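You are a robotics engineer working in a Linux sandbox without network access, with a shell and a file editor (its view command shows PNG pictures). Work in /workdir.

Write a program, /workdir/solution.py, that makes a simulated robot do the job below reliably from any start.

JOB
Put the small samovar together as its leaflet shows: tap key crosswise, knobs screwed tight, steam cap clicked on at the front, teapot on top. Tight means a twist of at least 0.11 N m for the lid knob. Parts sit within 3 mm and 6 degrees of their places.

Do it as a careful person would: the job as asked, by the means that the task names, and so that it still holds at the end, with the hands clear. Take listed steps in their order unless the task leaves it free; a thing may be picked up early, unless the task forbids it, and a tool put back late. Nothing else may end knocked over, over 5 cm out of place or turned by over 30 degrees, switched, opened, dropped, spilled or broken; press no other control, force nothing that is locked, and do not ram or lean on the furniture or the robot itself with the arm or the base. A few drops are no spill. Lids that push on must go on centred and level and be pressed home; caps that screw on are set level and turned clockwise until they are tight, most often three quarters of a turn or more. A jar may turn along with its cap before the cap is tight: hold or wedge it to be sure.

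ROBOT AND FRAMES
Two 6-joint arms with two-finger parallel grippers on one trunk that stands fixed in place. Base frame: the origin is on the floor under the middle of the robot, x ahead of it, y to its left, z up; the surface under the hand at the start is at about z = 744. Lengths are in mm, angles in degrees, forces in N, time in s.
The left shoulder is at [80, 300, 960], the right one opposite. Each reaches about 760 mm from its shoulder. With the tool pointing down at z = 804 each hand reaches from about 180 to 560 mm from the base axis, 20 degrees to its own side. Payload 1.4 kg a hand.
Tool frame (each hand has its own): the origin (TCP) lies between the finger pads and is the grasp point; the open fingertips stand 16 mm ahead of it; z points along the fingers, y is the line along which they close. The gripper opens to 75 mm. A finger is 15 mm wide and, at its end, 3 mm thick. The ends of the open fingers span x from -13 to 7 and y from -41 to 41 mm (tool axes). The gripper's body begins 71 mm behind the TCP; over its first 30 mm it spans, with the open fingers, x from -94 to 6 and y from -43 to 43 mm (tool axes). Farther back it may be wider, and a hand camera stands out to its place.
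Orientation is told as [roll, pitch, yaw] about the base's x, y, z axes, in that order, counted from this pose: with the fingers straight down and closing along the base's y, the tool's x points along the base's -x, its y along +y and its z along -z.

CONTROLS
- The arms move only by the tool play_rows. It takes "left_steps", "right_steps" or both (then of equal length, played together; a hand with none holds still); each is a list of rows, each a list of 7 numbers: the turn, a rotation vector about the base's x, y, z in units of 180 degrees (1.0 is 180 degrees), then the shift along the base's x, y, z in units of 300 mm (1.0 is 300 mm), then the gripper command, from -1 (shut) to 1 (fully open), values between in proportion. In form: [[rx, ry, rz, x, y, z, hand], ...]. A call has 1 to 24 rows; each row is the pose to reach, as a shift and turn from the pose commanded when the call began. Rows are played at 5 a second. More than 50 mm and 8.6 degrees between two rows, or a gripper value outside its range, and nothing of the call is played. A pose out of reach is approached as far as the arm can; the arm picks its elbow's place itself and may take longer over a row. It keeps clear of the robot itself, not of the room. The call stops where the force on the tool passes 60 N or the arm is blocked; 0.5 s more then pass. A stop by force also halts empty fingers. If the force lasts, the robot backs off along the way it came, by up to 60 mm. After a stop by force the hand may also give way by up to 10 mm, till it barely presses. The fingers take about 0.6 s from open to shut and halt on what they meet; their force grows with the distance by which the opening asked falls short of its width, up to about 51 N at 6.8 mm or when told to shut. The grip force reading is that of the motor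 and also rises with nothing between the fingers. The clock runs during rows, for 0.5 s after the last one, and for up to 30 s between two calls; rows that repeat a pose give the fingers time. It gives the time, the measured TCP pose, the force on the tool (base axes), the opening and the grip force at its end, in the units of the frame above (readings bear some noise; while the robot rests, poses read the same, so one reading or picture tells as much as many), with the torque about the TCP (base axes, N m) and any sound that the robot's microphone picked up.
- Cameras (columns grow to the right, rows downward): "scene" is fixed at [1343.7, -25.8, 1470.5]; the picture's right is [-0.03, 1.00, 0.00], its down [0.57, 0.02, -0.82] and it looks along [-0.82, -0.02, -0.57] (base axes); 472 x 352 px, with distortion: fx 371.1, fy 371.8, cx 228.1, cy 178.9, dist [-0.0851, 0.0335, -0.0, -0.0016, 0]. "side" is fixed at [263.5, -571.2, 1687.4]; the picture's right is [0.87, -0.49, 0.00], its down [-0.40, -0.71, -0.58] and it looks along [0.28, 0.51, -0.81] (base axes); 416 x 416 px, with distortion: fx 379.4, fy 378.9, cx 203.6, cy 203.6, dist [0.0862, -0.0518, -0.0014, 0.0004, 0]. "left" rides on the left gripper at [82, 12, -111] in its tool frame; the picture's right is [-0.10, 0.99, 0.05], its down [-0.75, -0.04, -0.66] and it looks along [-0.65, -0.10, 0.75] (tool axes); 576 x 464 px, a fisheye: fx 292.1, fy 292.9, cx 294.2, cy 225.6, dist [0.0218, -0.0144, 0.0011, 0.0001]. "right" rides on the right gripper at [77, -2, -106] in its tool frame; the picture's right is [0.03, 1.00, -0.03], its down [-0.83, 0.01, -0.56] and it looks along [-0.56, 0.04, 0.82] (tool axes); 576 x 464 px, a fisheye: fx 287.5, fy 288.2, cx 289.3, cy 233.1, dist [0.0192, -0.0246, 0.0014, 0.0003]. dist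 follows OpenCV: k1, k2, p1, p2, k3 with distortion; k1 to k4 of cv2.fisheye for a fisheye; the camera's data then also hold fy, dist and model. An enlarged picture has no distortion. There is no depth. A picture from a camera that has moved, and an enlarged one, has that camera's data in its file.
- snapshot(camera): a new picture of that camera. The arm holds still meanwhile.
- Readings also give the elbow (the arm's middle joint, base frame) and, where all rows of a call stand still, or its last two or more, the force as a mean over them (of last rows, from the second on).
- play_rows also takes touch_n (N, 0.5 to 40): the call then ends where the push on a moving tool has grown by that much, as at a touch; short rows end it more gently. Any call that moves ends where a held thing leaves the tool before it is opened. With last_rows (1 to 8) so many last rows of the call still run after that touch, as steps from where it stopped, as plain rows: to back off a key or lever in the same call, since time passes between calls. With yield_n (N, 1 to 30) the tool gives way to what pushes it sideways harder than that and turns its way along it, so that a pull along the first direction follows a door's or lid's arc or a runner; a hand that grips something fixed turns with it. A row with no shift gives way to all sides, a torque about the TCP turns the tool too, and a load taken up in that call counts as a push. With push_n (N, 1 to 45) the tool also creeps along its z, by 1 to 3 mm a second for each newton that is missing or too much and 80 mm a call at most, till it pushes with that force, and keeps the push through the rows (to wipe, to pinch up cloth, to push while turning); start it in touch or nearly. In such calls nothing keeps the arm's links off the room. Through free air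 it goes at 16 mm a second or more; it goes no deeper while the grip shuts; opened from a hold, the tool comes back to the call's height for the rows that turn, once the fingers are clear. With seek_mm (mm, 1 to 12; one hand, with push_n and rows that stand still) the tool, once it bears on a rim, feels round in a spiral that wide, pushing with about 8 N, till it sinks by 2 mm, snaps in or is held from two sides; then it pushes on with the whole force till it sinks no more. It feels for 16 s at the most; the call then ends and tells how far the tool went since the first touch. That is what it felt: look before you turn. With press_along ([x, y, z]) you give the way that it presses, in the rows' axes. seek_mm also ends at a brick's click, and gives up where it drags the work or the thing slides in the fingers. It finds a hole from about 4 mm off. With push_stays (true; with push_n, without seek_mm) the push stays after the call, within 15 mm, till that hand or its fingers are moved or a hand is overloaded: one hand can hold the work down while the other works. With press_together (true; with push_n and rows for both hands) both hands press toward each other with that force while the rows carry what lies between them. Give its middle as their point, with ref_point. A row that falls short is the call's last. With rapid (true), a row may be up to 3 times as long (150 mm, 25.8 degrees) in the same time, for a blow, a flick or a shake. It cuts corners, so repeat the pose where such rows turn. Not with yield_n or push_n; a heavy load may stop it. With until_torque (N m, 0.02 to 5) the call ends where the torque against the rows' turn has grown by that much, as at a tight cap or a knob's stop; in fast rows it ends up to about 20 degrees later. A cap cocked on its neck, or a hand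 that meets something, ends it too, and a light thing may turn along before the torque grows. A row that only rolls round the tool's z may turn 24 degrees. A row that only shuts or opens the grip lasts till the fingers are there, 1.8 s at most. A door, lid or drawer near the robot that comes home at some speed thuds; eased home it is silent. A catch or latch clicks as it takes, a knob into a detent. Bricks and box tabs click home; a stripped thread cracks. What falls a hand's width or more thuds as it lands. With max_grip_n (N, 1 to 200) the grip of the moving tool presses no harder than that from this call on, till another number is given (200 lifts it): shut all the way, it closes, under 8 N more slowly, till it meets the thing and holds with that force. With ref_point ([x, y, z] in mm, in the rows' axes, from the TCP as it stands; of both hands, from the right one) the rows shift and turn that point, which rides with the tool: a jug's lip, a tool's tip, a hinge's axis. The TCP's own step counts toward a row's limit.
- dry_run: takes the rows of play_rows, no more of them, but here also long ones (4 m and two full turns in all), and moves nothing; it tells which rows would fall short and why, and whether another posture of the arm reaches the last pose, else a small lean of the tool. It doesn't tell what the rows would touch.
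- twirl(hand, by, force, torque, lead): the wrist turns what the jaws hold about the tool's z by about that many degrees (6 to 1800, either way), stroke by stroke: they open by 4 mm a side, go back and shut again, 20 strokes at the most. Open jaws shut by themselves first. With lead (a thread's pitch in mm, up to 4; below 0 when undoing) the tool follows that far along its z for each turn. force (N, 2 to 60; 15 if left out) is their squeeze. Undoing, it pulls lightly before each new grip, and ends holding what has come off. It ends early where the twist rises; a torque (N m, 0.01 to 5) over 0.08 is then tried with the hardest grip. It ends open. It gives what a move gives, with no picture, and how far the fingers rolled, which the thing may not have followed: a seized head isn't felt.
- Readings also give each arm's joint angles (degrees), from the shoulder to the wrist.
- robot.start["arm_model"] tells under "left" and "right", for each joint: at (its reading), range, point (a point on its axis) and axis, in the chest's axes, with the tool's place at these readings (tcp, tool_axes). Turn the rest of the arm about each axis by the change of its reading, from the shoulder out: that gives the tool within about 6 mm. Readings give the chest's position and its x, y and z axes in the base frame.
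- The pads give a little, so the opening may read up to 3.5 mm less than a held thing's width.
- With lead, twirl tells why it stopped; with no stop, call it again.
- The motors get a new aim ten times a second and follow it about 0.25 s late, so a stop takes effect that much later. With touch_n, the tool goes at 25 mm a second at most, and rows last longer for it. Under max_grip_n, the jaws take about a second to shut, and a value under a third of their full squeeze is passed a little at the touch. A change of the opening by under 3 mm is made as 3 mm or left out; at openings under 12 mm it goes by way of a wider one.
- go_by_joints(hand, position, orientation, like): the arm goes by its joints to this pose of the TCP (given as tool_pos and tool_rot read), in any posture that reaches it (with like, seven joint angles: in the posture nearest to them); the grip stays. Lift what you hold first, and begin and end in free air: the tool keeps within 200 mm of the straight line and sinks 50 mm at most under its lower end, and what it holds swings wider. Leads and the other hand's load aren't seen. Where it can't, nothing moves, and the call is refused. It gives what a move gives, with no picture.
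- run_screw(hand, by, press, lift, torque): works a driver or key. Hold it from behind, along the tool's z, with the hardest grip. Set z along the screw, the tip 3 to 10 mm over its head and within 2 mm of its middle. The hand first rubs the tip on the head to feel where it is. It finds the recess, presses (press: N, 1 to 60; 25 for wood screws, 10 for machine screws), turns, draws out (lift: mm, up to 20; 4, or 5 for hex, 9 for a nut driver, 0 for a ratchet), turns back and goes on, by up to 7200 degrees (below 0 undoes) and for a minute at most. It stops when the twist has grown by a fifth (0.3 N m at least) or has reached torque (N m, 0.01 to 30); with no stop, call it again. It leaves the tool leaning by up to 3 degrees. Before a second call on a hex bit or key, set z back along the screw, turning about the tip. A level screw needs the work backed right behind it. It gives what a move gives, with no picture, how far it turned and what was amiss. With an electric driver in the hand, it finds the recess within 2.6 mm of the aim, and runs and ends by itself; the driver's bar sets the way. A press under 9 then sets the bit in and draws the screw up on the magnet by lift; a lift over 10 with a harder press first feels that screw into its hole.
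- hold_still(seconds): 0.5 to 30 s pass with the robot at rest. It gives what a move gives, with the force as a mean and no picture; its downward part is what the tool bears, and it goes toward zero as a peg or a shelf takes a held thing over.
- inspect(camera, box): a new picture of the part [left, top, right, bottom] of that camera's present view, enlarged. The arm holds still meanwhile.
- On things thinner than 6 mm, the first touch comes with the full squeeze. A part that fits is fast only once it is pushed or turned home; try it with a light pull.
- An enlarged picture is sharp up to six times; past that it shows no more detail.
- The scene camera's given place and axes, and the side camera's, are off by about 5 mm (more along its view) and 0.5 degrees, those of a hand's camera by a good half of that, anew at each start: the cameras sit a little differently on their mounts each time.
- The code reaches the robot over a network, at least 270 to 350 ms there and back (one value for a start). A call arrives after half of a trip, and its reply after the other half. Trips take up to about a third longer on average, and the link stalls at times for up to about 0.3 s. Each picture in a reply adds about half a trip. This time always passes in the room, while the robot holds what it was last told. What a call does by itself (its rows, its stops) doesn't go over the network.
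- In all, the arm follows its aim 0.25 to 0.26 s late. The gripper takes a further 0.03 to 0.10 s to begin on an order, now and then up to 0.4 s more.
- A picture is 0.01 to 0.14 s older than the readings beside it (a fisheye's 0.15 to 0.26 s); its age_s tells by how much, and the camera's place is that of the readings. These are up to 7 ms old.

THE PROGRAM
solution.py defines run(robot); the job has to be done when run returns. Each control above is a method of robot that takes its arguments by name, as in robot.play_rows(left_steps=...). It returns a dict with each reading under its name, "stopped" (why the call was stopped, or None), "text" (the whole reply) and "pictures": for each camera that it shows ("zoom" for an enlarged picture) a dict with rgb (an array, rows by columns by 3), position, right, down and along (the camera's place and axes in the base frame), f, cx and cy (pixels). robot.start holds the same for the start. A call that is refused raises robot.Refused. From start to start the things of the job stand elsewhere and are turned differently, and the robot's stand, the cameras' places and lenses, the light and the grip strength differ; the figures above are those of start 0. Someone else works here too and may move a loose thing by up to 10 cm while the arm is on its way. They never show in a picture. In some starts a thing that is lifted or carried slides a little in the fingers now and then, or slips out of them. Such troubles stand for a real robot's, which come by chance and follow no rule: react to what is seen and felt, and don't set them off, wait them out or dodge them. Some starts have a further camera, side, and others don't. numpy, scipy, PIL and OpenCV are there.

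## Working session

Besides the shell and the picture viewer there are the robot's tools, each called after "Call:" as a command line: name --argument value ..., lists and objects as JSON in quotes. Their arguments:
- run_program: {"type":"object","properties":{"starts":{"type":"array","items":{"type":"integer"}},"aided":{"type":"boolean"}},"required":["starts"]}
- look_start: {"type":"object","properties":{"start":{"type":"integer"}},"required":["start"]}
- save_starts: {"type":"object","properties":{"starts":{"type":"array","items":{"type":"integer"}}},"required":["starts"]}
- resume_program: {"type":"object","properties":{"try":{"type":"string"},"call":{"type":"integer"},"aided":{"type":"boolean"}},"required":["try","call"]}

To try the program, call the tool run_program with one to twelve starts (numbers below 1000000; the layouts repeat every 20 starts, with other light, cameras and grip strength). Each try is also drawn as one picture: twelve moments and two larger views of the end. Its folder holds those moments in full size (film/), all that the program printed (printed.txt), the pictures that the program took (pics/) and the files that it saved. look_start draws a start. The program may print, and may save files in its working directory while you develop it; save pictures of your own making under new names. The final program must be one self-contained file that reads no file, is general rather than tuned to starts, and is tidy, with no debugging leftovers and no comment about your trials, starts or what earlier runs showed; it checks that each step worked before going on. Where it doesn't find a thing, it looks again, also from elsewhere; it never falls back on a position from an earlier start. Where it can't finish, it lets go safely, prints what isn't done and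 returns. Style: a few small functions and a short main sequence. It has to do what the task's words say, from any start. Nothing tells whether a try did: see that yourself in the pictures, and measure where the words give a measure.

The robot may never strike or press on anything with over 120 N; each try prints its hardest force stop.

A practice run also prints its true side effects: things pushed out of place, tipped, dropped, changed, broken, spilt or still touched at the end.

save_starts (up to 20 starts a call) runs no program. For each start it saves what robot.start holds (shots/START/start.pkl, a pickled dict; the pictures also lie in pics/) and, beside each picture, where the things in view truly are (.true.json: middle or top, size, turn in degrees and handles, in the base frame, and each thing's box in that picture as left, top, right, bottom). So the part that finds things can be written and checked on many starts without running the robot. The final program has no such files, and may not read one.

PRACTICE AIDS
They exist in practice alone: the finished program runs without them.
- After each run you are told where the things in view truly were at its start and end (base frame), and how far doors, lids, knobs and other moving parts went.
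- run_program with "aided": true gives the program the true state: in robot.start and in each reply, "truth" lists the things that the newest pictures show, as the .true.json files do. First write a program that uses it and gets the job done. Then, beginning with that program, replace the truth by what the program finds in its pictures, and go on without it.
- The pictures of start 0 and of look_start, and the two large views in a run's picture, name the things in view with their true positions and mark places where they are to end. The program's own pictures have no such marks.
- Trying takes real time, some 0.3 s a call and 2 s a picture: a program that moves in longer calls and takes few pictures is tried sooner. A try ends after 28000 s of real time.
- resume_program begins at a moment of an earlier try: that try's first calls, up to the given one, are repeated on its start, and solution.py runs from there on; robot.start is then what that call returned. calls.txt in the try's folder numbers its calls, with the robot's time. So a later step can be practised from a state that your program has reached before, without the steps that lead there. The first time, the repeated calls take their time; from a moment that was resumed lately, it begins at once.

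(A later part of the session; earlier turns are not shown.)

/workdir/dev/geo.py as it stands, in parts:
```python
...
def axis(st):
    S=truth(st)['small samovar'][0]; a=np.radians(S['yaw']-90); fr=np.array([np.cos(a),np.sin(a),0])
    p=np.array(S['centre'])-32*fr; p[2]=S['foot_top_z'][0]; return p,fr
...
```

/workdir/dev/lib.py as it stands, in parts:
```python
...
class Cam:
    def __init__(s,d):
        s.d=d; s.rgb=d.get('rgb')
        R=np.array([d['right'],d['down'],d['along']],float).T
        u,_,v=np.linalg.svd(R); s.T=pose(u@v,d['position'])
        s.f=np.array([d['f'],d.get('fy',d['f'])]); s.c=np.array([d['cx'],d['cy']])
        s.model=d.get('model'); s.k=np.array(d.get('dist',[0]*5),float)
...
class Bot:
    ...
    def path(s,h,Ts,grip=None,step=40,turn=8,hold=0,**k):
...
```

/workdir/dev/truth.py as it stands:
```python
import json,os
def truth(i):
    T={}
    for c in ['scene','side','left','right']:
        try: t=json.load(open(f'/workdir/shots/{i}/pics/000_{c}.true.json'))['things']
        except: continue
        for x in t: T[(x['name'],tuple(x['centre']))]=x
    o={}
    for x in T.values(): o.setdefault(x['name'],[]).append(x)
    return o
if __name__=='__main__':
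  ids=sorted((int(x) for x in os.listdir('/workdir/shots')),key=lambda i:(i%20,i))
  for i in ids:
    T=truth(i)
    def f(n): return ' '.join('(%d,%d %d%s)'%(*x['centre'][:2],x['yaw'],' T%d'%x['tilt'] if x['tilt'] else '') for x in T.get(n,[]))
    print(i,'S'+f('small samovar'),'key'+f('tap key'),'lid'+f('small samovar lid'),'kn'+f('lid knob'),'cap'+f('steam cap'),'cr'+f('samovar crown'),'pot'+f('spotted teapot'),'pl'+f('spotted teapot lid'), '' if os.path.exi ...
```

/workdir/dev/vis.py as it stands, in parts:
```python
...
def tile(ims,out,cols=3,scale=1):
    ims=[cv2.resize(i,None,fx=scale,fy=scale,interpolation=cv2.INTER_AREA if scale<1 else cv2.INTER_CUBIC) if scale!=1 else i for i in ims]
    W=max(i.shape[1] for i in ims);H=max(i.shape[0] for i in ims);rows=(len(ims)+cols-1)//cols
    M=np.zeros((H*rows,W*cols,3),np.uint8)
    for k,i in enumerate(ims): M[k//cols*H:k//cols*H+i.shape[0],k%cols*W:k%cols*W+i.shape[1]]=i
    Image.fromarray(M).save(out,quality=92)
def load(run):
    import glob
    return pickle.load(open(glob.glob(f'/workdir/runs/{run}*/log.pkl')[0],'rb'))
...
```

View /tmp/o2.jpg

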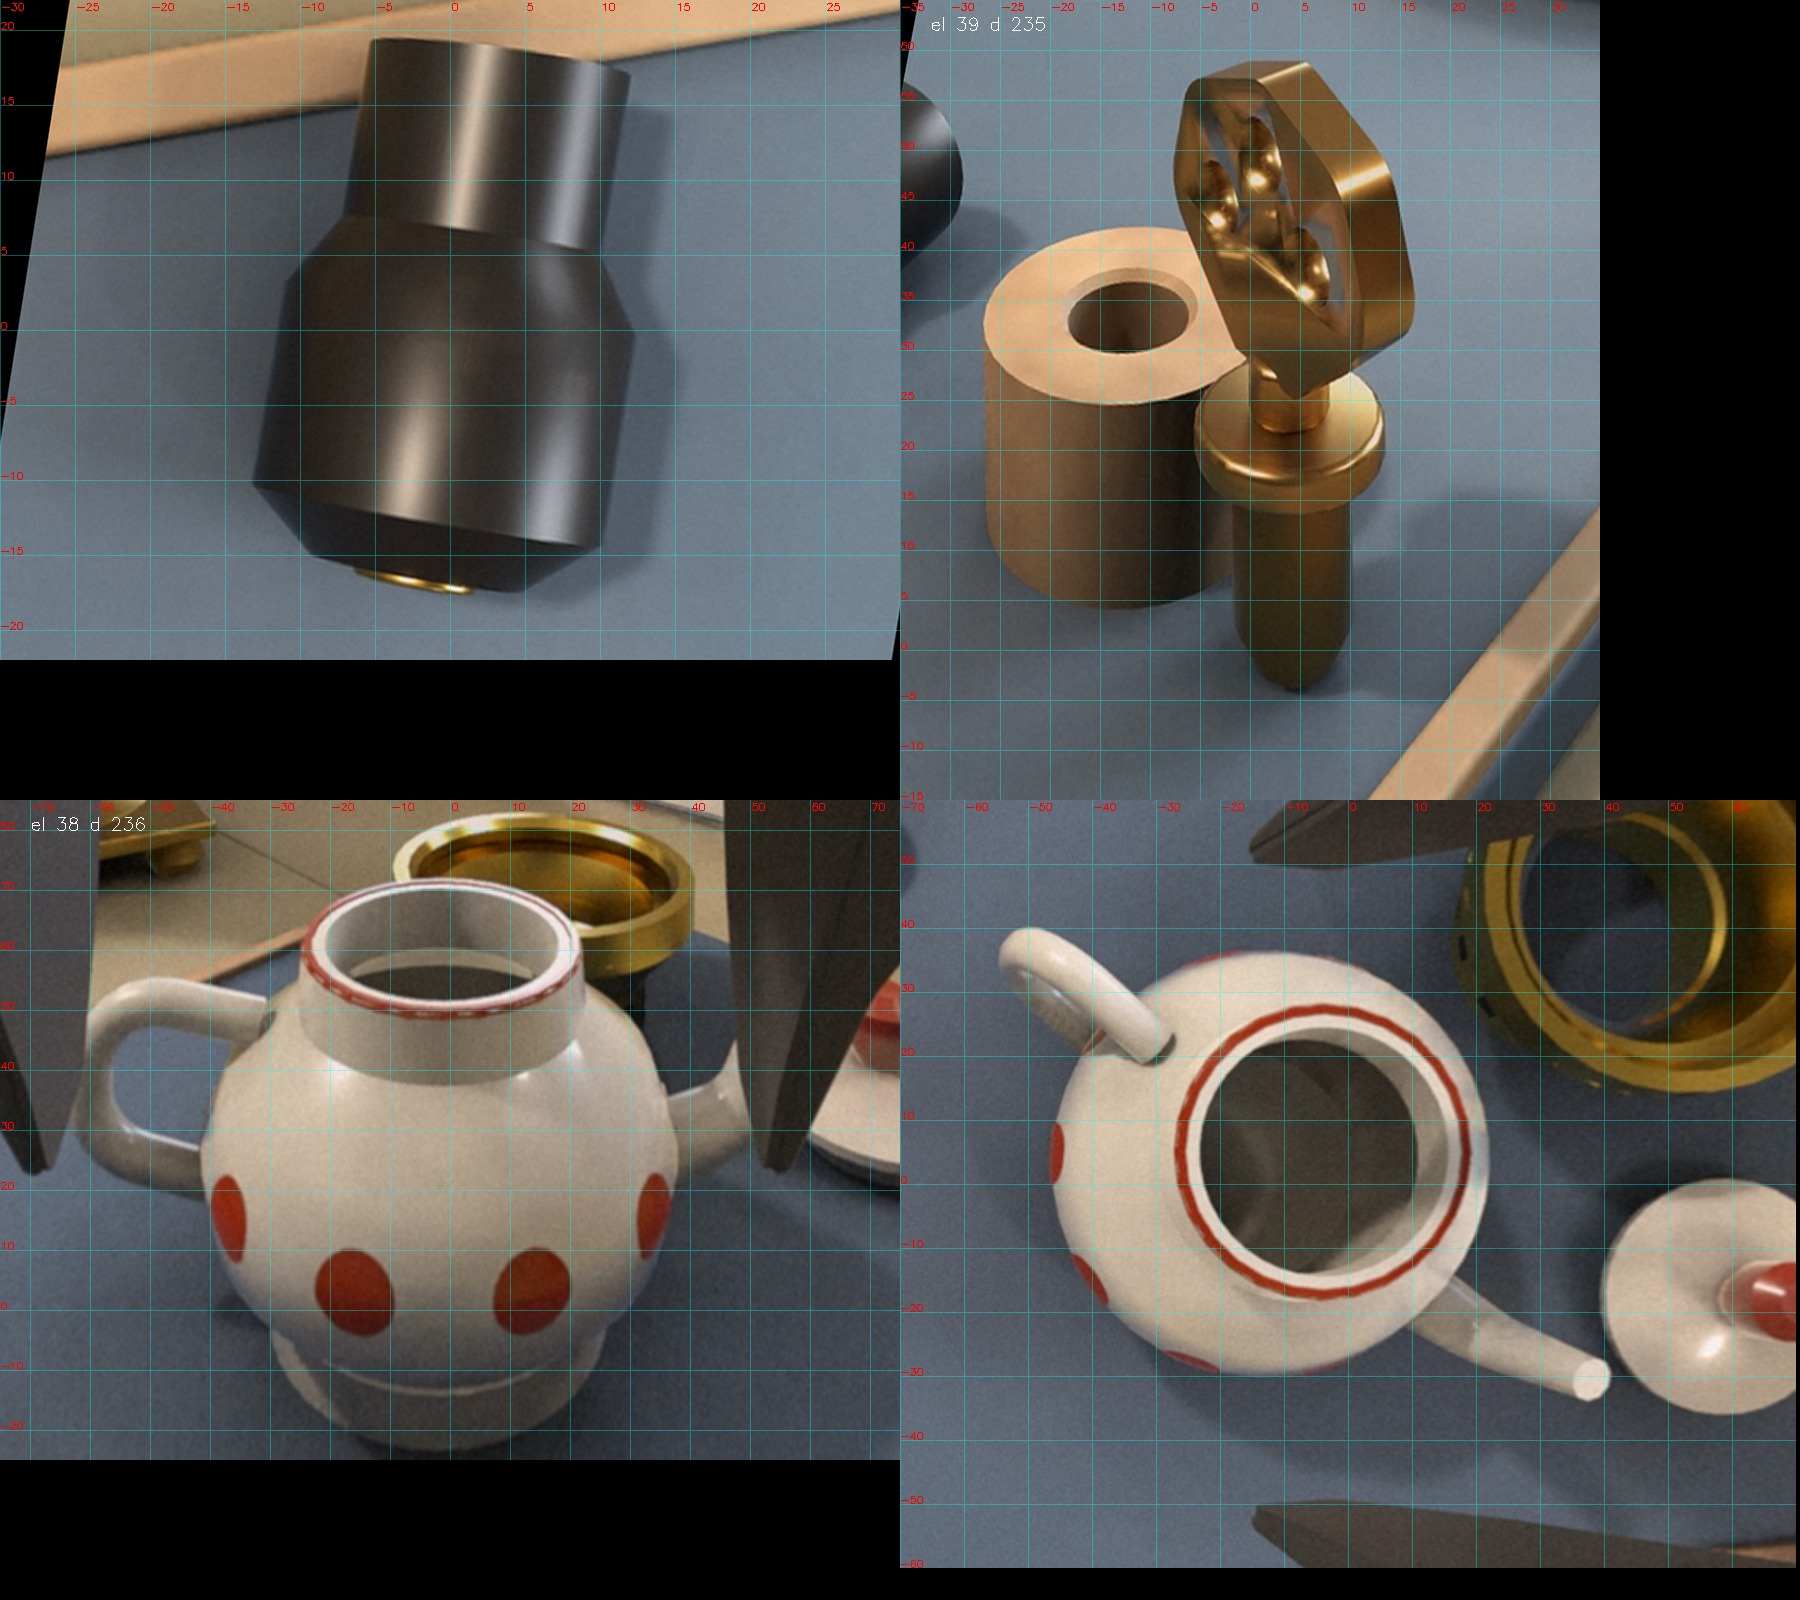

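```bash
mkdir -p /workdir/src; cd /workdir; cat > src/a_geometry.py <<'E'
"""Puts the small samovar together in the order of its leaflet.

Every part is a simple solid model. Its outline is fitted to enlarged pictures of the hands' cameras, which tells where
the part lies from the fingers, whatever the motors read. Lengths are in mm, angles in degrees, poses are 4 x 4 matrices.
"""
import itertools
from functools import cached_property

import cv2
import numpy as np
from scipy.spatial import ConvexHull
from scipy.spatial.transform import Rotation

UP = np.array([0.0, 0.0, 1.0])
HANDS = ("left", "right")
norm = np.linalg.norm


class Trouble(Exception):
    """A step has not worked."""


# ---------------------------------------------------------------- poses

def rot(vector):
    return Rotation.from_rotvec(np.radians(vector)).as_matrix()


def rotvec(R):
    return np.degrees(Rotation.from_matrix(R[:3, :3]).as_rotvec())


def pose(R=np.eye(3), at=(0, 0, 0)):
    T = np.eye(4)
    T[:3, :3], T[:3, 3] = R, at
    return T


def shift(x=0.0, y=0.0, z=0.0):
    return pose(at=(x, y, z))


def spin(angle):
    return pose(rot(angle * UP))


def inv(T):
    return pose(T[:3, :3].T, -T[:3, :3].T @ T[:3, 3])


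def apply(T, points):
    return np.asarray(points, float) @ T[:3, :3].T + T[:3, 3]


def unit(v):
    return v / (norm(v, axis=-1, keepdims=True) + 1e-12)


def wrap(angle, period=360):
    return (angle + period / 2) % period - period / 2


def heading(v):
    return np.degrees(np.arctan2(v[1], v[0]))


def angle_between(a, b):
    return np.degrees(np.arctan2(norm(np.cross(a, b)), np.dot(a, b)))


def swing(a, b):
    """The least rotation that takes direction a to direction b."""
    return rot(unit(np.cross(a, b)) * angle_between(a, b))


def moved(T, step):
    """T shifted by step[:3] and turned about its own origin by step[3:], both in the outer axes."""
    return pose(rot(step[3:]) @ T[:3, :3], T[:3, 3] + step[:3])


def gap(A, B):
    """The step that moves pose A to pose B."""
    return np.r_[B[:3, 3] - A[:3, 3], rotvec(B[:3, :3] @ A[:3, :3].T)]


# ---------------------------------------------------------------- solids
# A solid has a bounding ball, a signed distance and edges. An edge is a row of: its two ends, the normals of its two
# faces, whether it is convex and whether it is a crease.

class Lathe:
    """A profile of (radius, height), running anticlockwise, turned about an axis.

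    A third number in a corner says whether the corner shows as a line; without it, sharp corners do.
    """

    def __init__(self, profile, at=(0, 0, 0), axis=UP, sides=40):
        self.corners, self.sides = profile, sides
        self.profile = np.array([c[:2] for c in profile], float)
        self.frame = pose(swing(UP, unit(np.array(axis, float))), at)
        self.low, self.high = self.profile[:, 1].min(), self.profile[:, 1].max()
        self.centre = apply(self.frame, (self.low + self.high) / 2 * UP)
        self.radius = np.hypot(self.profile[:, 0].max(), (self.high - self.low) / 2)

    @cached_property
    def edges(self):
        def ring(radius, height, offset=0.0):
            a = (np.arange(self.sides) + offset) * 2 * np.pi / self.sides
            return np.c_[radius * np.cos(a), radius * np.sin(a), np.full(self.sides, height)]

        def add(a, b, n1, n2, convex, crease):
            R = self.frame[:3, :3]
            rows.append(np.c_[apply(self.frame, a), apply(self.frame, b), n1 @ R.T, n2 @ R.T,
                              np.tile([convex, crease], (self.sides, 1))])

        rows, ahead = [], np.roll(self.profile, -1, 0)
        along = unit(ahead - self.profile)
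        for i, corner in enumerate(self.corners):
            (r0, z0), (r1, z1) = along[i - 1], along[i]
            if corner[0] > 0:
                crease = corner[2] if len(corner) > 2 else r0 * r1 + z0 * z1 < 0.9
                add(ring(*corner[:2]), ring(*corner[:2], 1), ring(z0, -r0, 0.5), ring(z1, -r1, 0.5),
                    r0 * z1 - z0 * r1 > -1e-6, crease)
            if z1 > 0.05:
                add(ring(*corner[:2]), ring(*ahead[i]), ring(z1, -r1, -0.5), ring(z1, -r1, 0.5), True, False)
        return np.vstack(rows)

    @cached_property
    def field(self):
        size = np.ceil([4 * (self.high - self.low) + 240, 4 * self.profile[:, 0].max() + 120]).astype(int)
        mask = np.zeros(size, np.uint8)
        cv2.fillPoly(mask, [np.round(64 * (self.profile - [0, self.low - 30])).astype(np.int32)], 1, shift=4)
        return (cv2.distanceTransform(1 - mask, cv2.DIST_L2, 5) - np.maximum(
            cv2.distanceTransform(mask, cv2.DIST_L2, 5) - 1, 0)) / 4

    def distance(self, points):
        q = apply(inv(self.frame), points)
        row, column = 4 * (q[..., 2] - self.low + 30) + 0.5, 4 * np.hypot(q[..., 0], q[..., 1]) + 0.5
        rows, columns = self.field.shape
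        return self.field[np.clip(row, 0, rows - 1).astype(int), np.minimum(column, columns - 1).astype(int)]


class Hull:
    """The convex solid round some points."""

    def __init__(self, points):
        points = np.array(points, float)
        hull = ConvexHull(points)
        self.planes = np.unique(hull.equations.round(5), axis=0)
        self.centre = (points.min(0) + points.max(0)) / 2
        self.radius = norm(points - self.centre, axis=1).max()
        normal = hull.equations[:, :3]
        self.edges = np.array([
            np.r_[points[np.delete(hull.simplices[i], k)].ravel(), normal[i], normal[j], 1, normal[i] @ normal[j] < 0.9]
            for i, around in enumerate(hull.neighbors) for k, j in enumerate(around)
            if i < j and normal[i] @ normal[j] < 0.9999])

    def distance(self, points):
        return (points @ self.planes[:, :3].T + self.planes[:, 3]).max(-1)


def box(xs, ys, zs):
    return Hull(list(itertools.product(xs, ys, zs)))


def rod(a, b, radius, end_radius=None, ends=1):
    """A round bar from a to b; ends tells whether its ends show as lines."""
    length = norm(np.subtract(b, a))
    profile = [(0, 0), (radius, 0, ends), (end_radius or radius, length, ends), (0, length)]
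    return Lathe(profile, a, np.subtract(b, a), 24)


def tube(points):
    """A bent bar through points of (x, y, z, radius)."""
    return [rod(a[:3], b[:3], a[3], b[3], 0) for a, b in zip(points, points[1:])]


class Shape:
    """A thing made of solids. The solids in bulk only take up room: their edges aren't looked for."""

    def __init__(self, *solids, bulk=()):
        self.solids = [*solids, *bulk]
        self.edges = np.vstack([s.edges for s in solids or bulk])
        corners = np.vstack([self.edges[:, :3], self.edges[:, 3:6]])
        self.centre = (corners.min(0) + corners.max(0)) / 2
        self.radius = max(norm(s.centre - self.centre) + s.radius for s in self.solids)
        self.corners = corners[ConvexHull(corners).vertices]

    def distance(self, points, reach=30.0):
        """The distance of each point from the thing, up to reach."""
        result = np.full(len(points), reach)
        for solid in self.solids:
            near = norm(points - solid.centre, axis=1) < solid.radius + reach
            if near.any():
                result[near] = np.minimum(result[near], solid.distance(points[near]))
        return result

    def hides(self, points, eye):
        """Which of the points the thing hides from the eye."""
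        hidden = np.zeros(len(points), bool)
        way, length = unit(eye - points), norm(eye - points, axis=1)
        for solid in self.solids:
            middle = ((solid.centre - points) * way).sum(1)
            half = solid.radius ** 2 - ((solid.centre - points) ** 2).sum(1) + middle ** 2
            half = np.sqrt(np.maximum(half, 0))
            first, last = np.maximum(middle - half, 0), np.minimum(middle + half, length)
            test = np.flatnonzero((last > first) & ~hidden)
            if len(test):
                steps = np.linspace(0, 1, int(np.clip(solid.radius, 12, 48))) ** 1.4
                depth = first[test, None] + (last - first)[test, None] * steps
                hidden[test] = solid.distance(points[test, None] + depth[..., None] * way[test, None]).min(1) < -0.2
        return hidden
E
cat > src/c_vision.py <<'E'


# ---------------------------------------------------------------- pictures

class Lens:
    """A camera's data: turns points in the camera's axes into pixels."""

    def __init__(self, data):
        u, _, v = np.linalg.svd(np.array([data["right"], data["down"], data["along"]], float).T)
        self.pose = pose(u @ v, data["position"])
        self.focal = np.array([data["f"], data.get("fy", data["f"])])
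        self.middle = np.array([data["cx"], data["cy"]])
        self.size = np.array(data["rgb"].shape[1::-1])
        self.model, self.dist = data.get("model"), data.get("dist")

    def pixels(self, points):
        if self.model == "fisheye":
            r = norm(points[..., :2], axis=-1, keepdims=True) + 1e-9
            angle = np.arctan2(r, points[..., 2:])
            flat = points[..., :2] / r * angle * np.polyval([*self.dist[3::-1], 1], np.minimum(angle, 1.5) ** 2)
        else:
            flat = points[..., :2] / np.maximum(points[..., 2:], 1e-3)
            if self.model == "radial":
                r2 = np.minimum((flat ** 2).sum(-1, keepdims=True), 1)
                flat = flat * (1 + self.dist[0] * r2 + self.dist[1] * r2 ** 2)
        return flat * self.focal + self.middle


class Picture(Lens):
    """An enlarged picture. Its pose is the camera's in the frame in which things are fitted."""

    def __init__(self, data):
        super().__init__(data)
        self.rgb = data["rgb"]
        self.blockers = []
        self._fields = {}

    def project(self, points):
        return self.pixels(apply(inv(self.pose), points))

    def rays(self, pixels):
        flat = (np.asarray(pixels, float) - self.middle) / self.focal
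        return unit(np.concatenate([flat, np.ones_like(flat[..., :1])], -1)) @ self.pose[:3, :3].T

    def scale(self, point):
        """Pixels to the millimetre at a point."""
        return self.focal[0] / max(apply(inv(self.pose), point)[2], 1)

    @cached_property
    def tones(self):
        return 20 * np.sqrt(self.rgb.astype(np.float32) + 12)

    @cached_property
    def smooth(self):
        return cv2.GaussianBlur(self.tones, (0, 0), 0.9)

    def field(self, step):
        """How clear an edge is at each pixel and which way it runs, as a doubled angle, in a picture step times smaller."""
        if step not in self._fields:
            small = cv2.GaussianBlur(self.tones, (0, 0), 0.5 + 0.6 * step)[::step, ::step]
            gx, gy = cv2.Sobel(small, -1, 1, 0) / 8, cv2.Sobel(small, -1, 0, 1) / 8
            xx, yy, xy = (cv2.GaussianBlur((a * b).sum(2), (0, 0), 0.6) for a, b in ((gx, gx), (gy, gy), (gx, gy)))
            around = cv2.dilate(xx + yy, np.ones((5, 5), np.uint8))
            self._fields[step] = np.dstack([xx - yy, 2 * xy]) / (0.6 * (xx + yy) + 0.4 * around + 12)[..., None]
        return self._fields[step]


def outline(picture, shape, T, count=300):
    """About count evenly spread points on the lines of a shape that show in a picture, and the lines' directions."""
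    eye = apply(inv(T), picture.pose[:3, 3])
    e = shape.edges
    view = eye - (e[:, :3] + e[:, 3:6]) / 2
    faces = ((e[:, 6:9] * view).sum(1) > 0).astype(int) + ((e[:, 9:12] * view).sum(1) > 0)
    rows = np.flatnonzero(np.where(faces == 2, e[:, 13], (faces == 1) * e[:, 12]))
    ends = picture.project(apply(T, e[rows, :6].reshape(-1, 2, 3)))
    length = norm(np.diff(np.clip(ends, -20, picture.size + 20), axis=1)[:, 0], axis=1)
    length *= ((ends.max(1) > 0) & (ends.min(1) < picture.size)).all(1)
    total = np.cumsum(length)
    if not len(total) or total[-1] < 10:
        return np.zeros((0, 3)), np.zeros((0, 3))
    marks = np.arange(0.5, total[-1], max(total[-1] / count / 1.5, 2.0))
    k = np.searchsorted(total, marks)
    a, b = e[rows[k], :3], e[rows[k], 3:6]
    points = b + (a - b) * ((total[k] - marks) / length[k])[:, None]
    pixels = picture.project(apply(T, points))
    keep = ((pixels > 3) & (pixels < picture.size - 4)).all(1)
    for other, place in [(shape, T), *picture.blockers]:
        if keep.any() and (other is not shape or place is T):
            keep[keep] = ~other.hides(apply(inv(place) @ T, points[keep]), apply(inv(place), picture.pose[:3, 3]))
    return points[keep], unit(b - a)[keep]


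def normals(picture, T, points, ways):
    """Where outline points lie in a picture, and the outline's normals there."""
    pixels = picture.project(apply(T, points))
    along = unit(picture.project(apply(T, points + 0.1 * ways)) - pixels)
    return pixels, along[:, ::-1] * [1, -1]


def edges_across(picture, pixels, across, reach):
    """The offsets along each normal, and at each offset how clear an edge peaks there and just where."""
    offsets = np.arange(-reach - 2, reach + 3)
    grid = (pixels[:, None] + offsets[:, None] * across[:, None]).astype(np.float32)
    along = (across[:, None, ::-1] * [1, -1]).astype(np.float32)
    strips = [cv2.remap(picture.smooth, grid + s * along, None, cv2.INTER_LINEAR, borderMode=cv2.BORDER_REPLICATE)
              for s in (-2, 0, 2)]
    strip = sum(strips) / 3
    slope = norm(strip[:, 2:] - strip[:, :-2], axis=2) / 2
    sideways = norm(strips[2] - strips[0], axis=2)[:, 2:-2] / 4
    before, peak, after = slope[:, :-2], slope[:, 1:-1], slope[:, 2:]
    clear = peak ** 2 / (peak ** 2 + 6 + 6 * sideways ** 2) * ((peak >= before) & (peak > after) & (peak > 1))
    return offsets[2:-2] + 0.5 * (after - before) / np.maximum(2 * peak - before - after, 1e-3) * (clear > 0), clear


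def pull(picture, T, points, ways, width):
    """For each outline point: how far off its likeliest edge lies, how far to trust that, and how a step would move it."""
    pixels, across = normals(picture, T, points, ways)
    offsets, clear = edges_across(picture, pixels, across, int(2.5 * width) + 1)
    likely = clear / (1 + (offsets / width) ** 2) ** 2
    best = np.arange(len(points)), likely.argmax(1)
    world = apply(T, points)
    slope = np.stack([((picture.project(world + 0.01 * e) - pixels) * across).sum(1) / 0.01 for e in np.eye(3)], 1)
    return offsets[best], likely[best], np.c_[slope, np.radians(np.cross(world - T[:3, 3], slope))]


class Fit:
    """A fitted pose, how well the outline matches (0 to 1), how many points it has and how closely they fix the pose."""

    def __init__(self, T, match=0.0, points=0, information=np.zeros((6, 6))):
        self.pose, self.match, self.points, self.information = T, match, points, information


def refine(pictures, shape, T, prior, spread, widths=(4, 2.5, 1.5, 1.0), count=300):
    """Moves a pose till the shape's outline lies on the pictures' edges; spread tells how far prior may be off."""
    stiffness = np.diag(1 / np.square(spread)) if np.ndim(spread) == 1 else np.linalg.inv(spread)
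    for width in widths:
        lines = [(p, *outline(p, shape, T, count)) for p in pictures]
        lines = [line for line in lines if len(line[1]) > 5]
        if not lines:
            return Fit(T)
        for _ in range(4):
            off, trust, slope = map(np.concatenate, zip(*(pull(p, T, points, ways, width) for p, points, ways in lines)))
            weighted = slope.T * trust / (2.5 * width) ** 2
            information = weighted @ slope
            T = moved(T, np.linalg.solve(information + stiffness, weighted @ off + stiffness @ gap(T, prior)))
    return Fit(T, trust.mean(), len(trust), information)


def slide(picture, shape, T, reach, grain):
    """Slides a shape's outline over a picture by up to reach mm, in steps of about grain mm.

    Gives the score of every shift, and a function that tells which pixel the shape's centre has after a shift.
    """
    centre = apply(T, shape.centre)
    step = int(np.clip(round(grain * picture.scale(centre)), 1, 8))
    r = int(np.clip(reach * picture.scale(centre), step, picture.size.max()) / step)
    points, ways = outline(picture, shape, T, 110)
    scores = np.zeros((2 * r + 1, 2 * r + 1), np.float32)
    if len(points) > 12:
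        pixels, across = normals(picture, T, points, ways)
        field = picture.field(step)
        first, second = (np.pad(field[..., k], r + 1) for k in (0, 1))
        for (u, v), (x, y) in zip(np.round(pixels / step).astype(int) + 1, across.astype(np.float32)):
            window = slice(v, v + 2 * r + 1), slice(u, u + 2 * r + 1)
            scores += first[window] * (x * x - y * y) + second[window] * (2 * x * y)
        scores /= len(points) + 8
    return scores, picture.project(centre) + step * (np.moveaxis(np.indices(scores.shape)[::-1], 0, -1) - r)


def peaks(scores, count):
    """The places of the highest local maxima."""
    rows, columns = np.nonzero((scores >= cv2.dilate(scores, np.ones((5, 5), np.uint8))) & (scores > 0))
    order = np.argsort(-scores[rows, columns])[:count]
    return list(zip(rows[order], columns[order]))


def locate(pictures, shape, guesses, reach, spread, tries=3):
    """The best fit of a shape that lies near one of the guessed poses, within reach mm across the first picture."""
    picture, starts = pictures[0], []
    eye = picture.pose[:3, 3]
    for T in guesses:
        scores, pixels = slide(picture, shape, T, reach, shape.radius / 45)
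        for place in peaks(scores, tries):
            turn = swing(apply(T, shape.centre) - eye, picture.rays(pixels[place]))
            starts.append((scores[place], pose(turn, eye - turn @ eye) @ T, T))
    starts = sorted(starts, key=lambda s: -s[0])[:tries]
    fits = [(refine([picture], shape, start, T, spread, (5, 3, 2), 160), T) for score, start, T in starts
            if score > 0.6 * starts[0][0]]
    if not fits:
        return Fit(guesses[0])
    best, prior = max(fits, key=lambda f: f[0].match)
    return refine(pictures, shape, best.pose, prior, spread, (2.5, 1.5, 1.0), 400)
E
cat > dev/core.py <<'E'
import os
os.environ['OPENBLAS_NUM_THREADS']='1'
for f in ('a_geometry','c_vision'): exec(compile(open(f'/workdir/src/{f}.py').read(),f'/workdir/src/{f}.py','exec'))
cv2.setNumThreads(1)
E
cat > dev/models.py <<'E'
import sys; sys.path.insert(0,'/workdir/dev')
from core import *
import json
P0=dict(
 knob=dict(r0=8.5,z1=12,r1=11.72,z2=16.5,z3=30.5,r2=7.2,z4=34.2,rb=4,z5=34.8,rh=3.1,rc=4.1),
 cap=dict(r=9.37,z1=14,r2=2,z2=18.75),
 key=dict(r0=3.8,z0=3.5,r1=5.7,z1=20,rc=9.3,z2=23.5,rn=4,t=3.1,zb=25.5,xa=14,za=37,xb=16.2,zc=42,xc=13.3,zd=52.5,ze=57.8,hx=7.3,hz=42.3,hz2=50,hr=3),
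 lid=dict(R=70.3,z1=6,z2=8.5,zm=12.5,rg=33,zg=14.5,rc=23.5,zc=14.6,zt=32,ri=21.3,rb=19.9,sx=51.5,sr=2.9,sz=23.5,vy=48,vr=5.5,vz=21,vh=3),
 crown=dict(r0=26,z1=17,R=36,z2=28,zt=38,ra=32.5,rb=30.5,zb=36,zl=31.5,rl=27,rm=21.5,zm=17,ri=20,zi=15.5),
 pot=dict(r0=28,z0=7,ra=26,rb=34.5,rc=38.3,rd=37.5,re=32.5,zn=50,rn=23.4,zt=60,rr=21.2,ri=19,rs=38.3,zs=27,ss=6.3,
          hx1=28,hz1=48,hx2=45,hz2=51,hx3=56,hz3=44,hx4=57,hz4=28,hx5=49,hz5=19,hx6=34,hz6=18,hr=4,sx1=35,sz1=22,sx2=51,sz2=28,sx3=57,sz3=42,sx4=61,sz4=55,sr1=7.5,sr2=5.5,sr3=4.2,sr4=3),
 potlid=dict(r0=18.3,z1=7,R=23.4,z2=9.3,zm=13.5,rk0=5,zk0=16,rk=7.5,zk1=23,zk2=26.5,rk3=4,zt=30),
 body=dict(zt=150,R=72.5,Ri=66,zr=143,Rw=71.5,rb3=70,rb2=63,rb1=47,zn1=43,rn=27,zn0=30,rf=46,zp=17,rc=19,zc=199,rct=17.5,rcd=16,hw=54,zp0=12,
           ty=100,tr=11.5,tz=85,tz1=57,tr1=9,tz0=52,thc=7,th=6,pz=71,pr=6.5,sy=127,sr=4.5,sz=48,hx=97.5,hz=138,hr=8,hl=28,zb1=135,zb2=103),
)
def knob(p): return Shape(Lathe([(0,11),(p.rh,11,0),(p.rh,1),(p.rc,0),(p.r0,0),(p.r0,p.z1,1),(p.r1,p.z2,0),(p.r1,p.z3),(p.r2,p.z4),(p.rb,p.z4,0),(p.rb,p.z5),(0,p.z5)]))
def cap(p): return Shape(Lathe([(0,0),(p.r,0),(p.r,p.z1),(p.r2,p.z2,0),(0,p.z2)]))
def key(p):
    side=[(p.xa,p.za),(p.xb,p.zc),(p.xc,p.zd)]
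    poly=[(0,p.zb),(0,p.ze)]+side+[(-x,z) for x,z in side]
    return Shape(Lathe([(0,0),(p.r0,0),(p.r1,p.z0,0),(p.r1,p.z1),(p.rc,p.z1),(p.rc,p.z2),(p.rn,p.z2),(p.rn,p.zb+4,0),(0,p.zb+4)]),
                 Hull([(x,y,z) for x,z in poly for y in (-p.t,p.t)]))
def lid(p):
    return Shape(Lathe([(p.rb,p.zc-3,0),(62,5,0),(62,0,0),(65,0),(65,p.z1,0),(p.R,p.z1),(p.R,p.z2),(52,p.zm,0),(p.rg,p.zg,1),(p.rc,p.zc),(p.rc,p.zt),(p.ri,p.zt),(p.rb,p.zt-1.4)],sides=64),
      *[Lathe([(0,11),(p.sr,11,0),(p.sr,p.sz-1,0),(p.sr-1,p.sz),(0,p.sz)],(s*p.sx,0,0),sides=20) for s in(-1,1)],
      Lathe([(0,12),(p.vr,12,0),(p.vr,p.vz-1.2),(p.vr-1.2,p.vz,0),(p.vh,p.vz,1),(0,p.vz)],(0,-p.vy,0),sides=24))
def crown(p): return Shape(Lathe([(p.ri,0),(p.r0,0),(p.r0,p.z1),(p.R,p.z2),(p.R,p.zt),(p.ra,p.zt),(p.rb,p.zb),(p.rb,p.zl,0),(p.rl,p.zl),(p.rm,p.zm),(p.ri,p.zi,1)],sides=48))
def pot(p):
    spots=[]
    for k in range(8):
        a=np.radians(22.5+45*k); d=np.array([np.cos(a),np.sin(a),0]); spots.append(Lathe([(0,-1),(p.ss,-1,0),(p.ss,0),(0,0)],d*p.rs+p.zs*UP,d,16))
    return Shape(Lathe([(0,0),(p.r0,0),(p.r0,p.z0),(p.ra,p.z0+.3,0),(p.rb,15,0),(p.rc,25,0),(p.rd,35,0),(p.re,44,0),(p.rn,p.zn,1),(p.rn,p.zt),(p.rr,p.zt,1),(p.ri,p.zt-1,1),(p.ri,48,0),(0,48)],sides=48),*spots,
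      *tube([(getattr(p,f'hx{i}'),0,getattr(p,f'hz{i}'),p.hr) for i in range(1,7)]),*tube([(-getattr(p,f'sx{i}'),0,getattr(p,f'sz{i}'),getattr(p,f'sr{i}')) for i in range(1,5)]))
def potlid(p): return Shape(Lathe([(0,0),(p.r0,0),(p.r0,p.z1),(p.R,p.z1),(p.R,p.z2),(14,p.zm,0),(p.rk0,p.zk0,1),(p.rk,p.zk1,1),(p.rk,p.zk2),(p.rk3,p.zt),(0,p.zt)]))
def body(p):
    return Shape(Lathe([(0,p.zp-1),(p.rf,p.zp-1,0),(p.rf,p.zp+.5),(p.rn,p.zn0,1),(p.rn,p.zn1,1),(p.rb1,50,0),(p.rb2,65,0),(p.rb3,85,0),(p.Rw,105,0),(p.Rw,p.zr-1,0),(p.R,p.zr,0),(p.R,p.zt),(p.Ri,p.zt),(p.Ri,80,0),(0,80)],sides=64),
      Lathe([(0,79),(p.rc,79,0),(p.rc,p.zc-2,0),(p.rct,p.zc),(p.rcd,p.zc,1),(0,p.zc)]),
      box((-p.hw,p.hw),(-p.hw,p.hw),(p.zp0,p.zp)),
      Lathe([(0,p.tz0),(p.tr1,p.tz0),(p.tr1,p.tz1,0),(p.tr,p.tz1),(p.tr,p.tz),(p.thc,p.tz),(p.th,p.tz-1),(p.th,60,0),(0,60)],(0,-p.ty,0)),
      rod((0,-60,p.pz),(0,-p.ty+10,p.pz),p.pr,ends=0),
      *tube([(0,-p.ty-10,p.pz,5),(0,-p.sy+7,p.pz-1,5),(0,-p.sy+1,p.pz-7,p.sr+.2),(0,-p.sy,p.sz,p.sr)]),
      *[rod((s*p.hx,-p.hl,p.hz),(s*p.hx,p.hl,p.hz),p.hr) for s in(-1,1)])
from types import SimpleNamespace as NS
def params():
    P={k:dict(v) for k,v in P0.items()}
    if os.path.exists('/workdir/dev/params.json'):
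        for k,v in json.load(open('/workdir/dev/params.json')).items():
            if k in P: P[k].update({a:b for a,b in v.items() if a in P[k]})
    return P
def build(n,p): return globals()[n](NS(**p))
NAME=dict(knob='lid knob',cap='steam cap',key='tap key',lid='small samovar lid',crown='samovar crown',pot='spotted teapot',potlid='spotted teapot lid',body='small samovar')
def true_poses(n,t,shape):
    c=np.array(t['centre'],float)
    if t['tilt']<3:
        R=rot(t['yaw']*UP); off={'body':[0,-29.5,0],'pot':[-1.5,0,0]}.get(n,[0,0,0]); p=c-R@off; p[2]=t['foot_top_z'][0]
        return [pose(R,p)]
    o=[]
    for a in range(0,360,15):
        for r in ([0] if n!='key' else [0,90]):
            R=rot(a*UP)@rot([0,t['tilt'],0])@rot(r*UP); o.append(pose(R,c-R@shape.centre))
    return o
def draw(pic,items,crop=None,size=480):
    k=size/max(pic.rgb.shape[:2]); im=cv2.resize(pic.rgb,None,fx=k,fy=k,interpolation=cv2.INTER_AREA if k<1 else cv2.INTER_CUBIC)
    for shape,T in items:
        P,W=outline(pic,shape,T,350)
        if not len(P): continue
        off,tr,_=pull(pic,T,P,W,1.0)
        for q,t in zip(pic.project(apply(T,P)),tr):
            cv2.circle(im,tuple(int(x) for x in np.round(((q+.5)*k-.5)*16)),14,(0,255,0) if t>.3 else (255,0,255),-1,cv2.LINE_AA,4)
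    return im
E
cat > /tmp/a.py <<'E'
import sys; sys.path.insert(0,'/workdir/dev')
from models import *
import vis,pickle,time
from truth import truth
P=params(); o=[]
for n in P:
    S=build(n,P[n]); k=0
    for st in (13,7):
      for e in pickle.load(open(f'/workdir/runs/007_start{st}/log.pkl','rb')):
        if e['name']!=('samovar' if n=='body' else NAME[n]): continue
        k+=1
        if k not in (1,3) : continue
        pic=Picture(e['pic'])
        t=min(truth(st)[NAME[n]],key=lambda t:norm(pic.project(np.array(t['centre']))-pic.size/2))
        t0=time.time()
        f=locate([pic],S,true_poses(n,t,S),30,[15,15,15,4,4,10])
        print(n,st,'%.2f %d %.2fs'%(f.match,f.points,time.time()-t0))
        o.append(draw(pic,[(S,f.pose)]))
vis.tile(o,'/tmp/o.jpg',4)
E
python3 /tmp/a.py
```

```text
knob 13 0.36 563 0.18s
knob 13 0.33 547 0.14s
cap 13 0.67 268 0.04s
cap 7 0.63 266 0.04s
key 13 0.35 530 0.04s
key 13 0.42 460 0.04s
lid 13 0.39 459 0.05s
crown 13 0.38 510 0.04s
pot 13 0.12 362 0.08s
pot 13 0.34 377 0.05s
potlid 13 0.34 541 0.04s
body 13 0.32 447 0.06s
body 13 0.29 452 0.05s
```

View /tmp/o.jpg

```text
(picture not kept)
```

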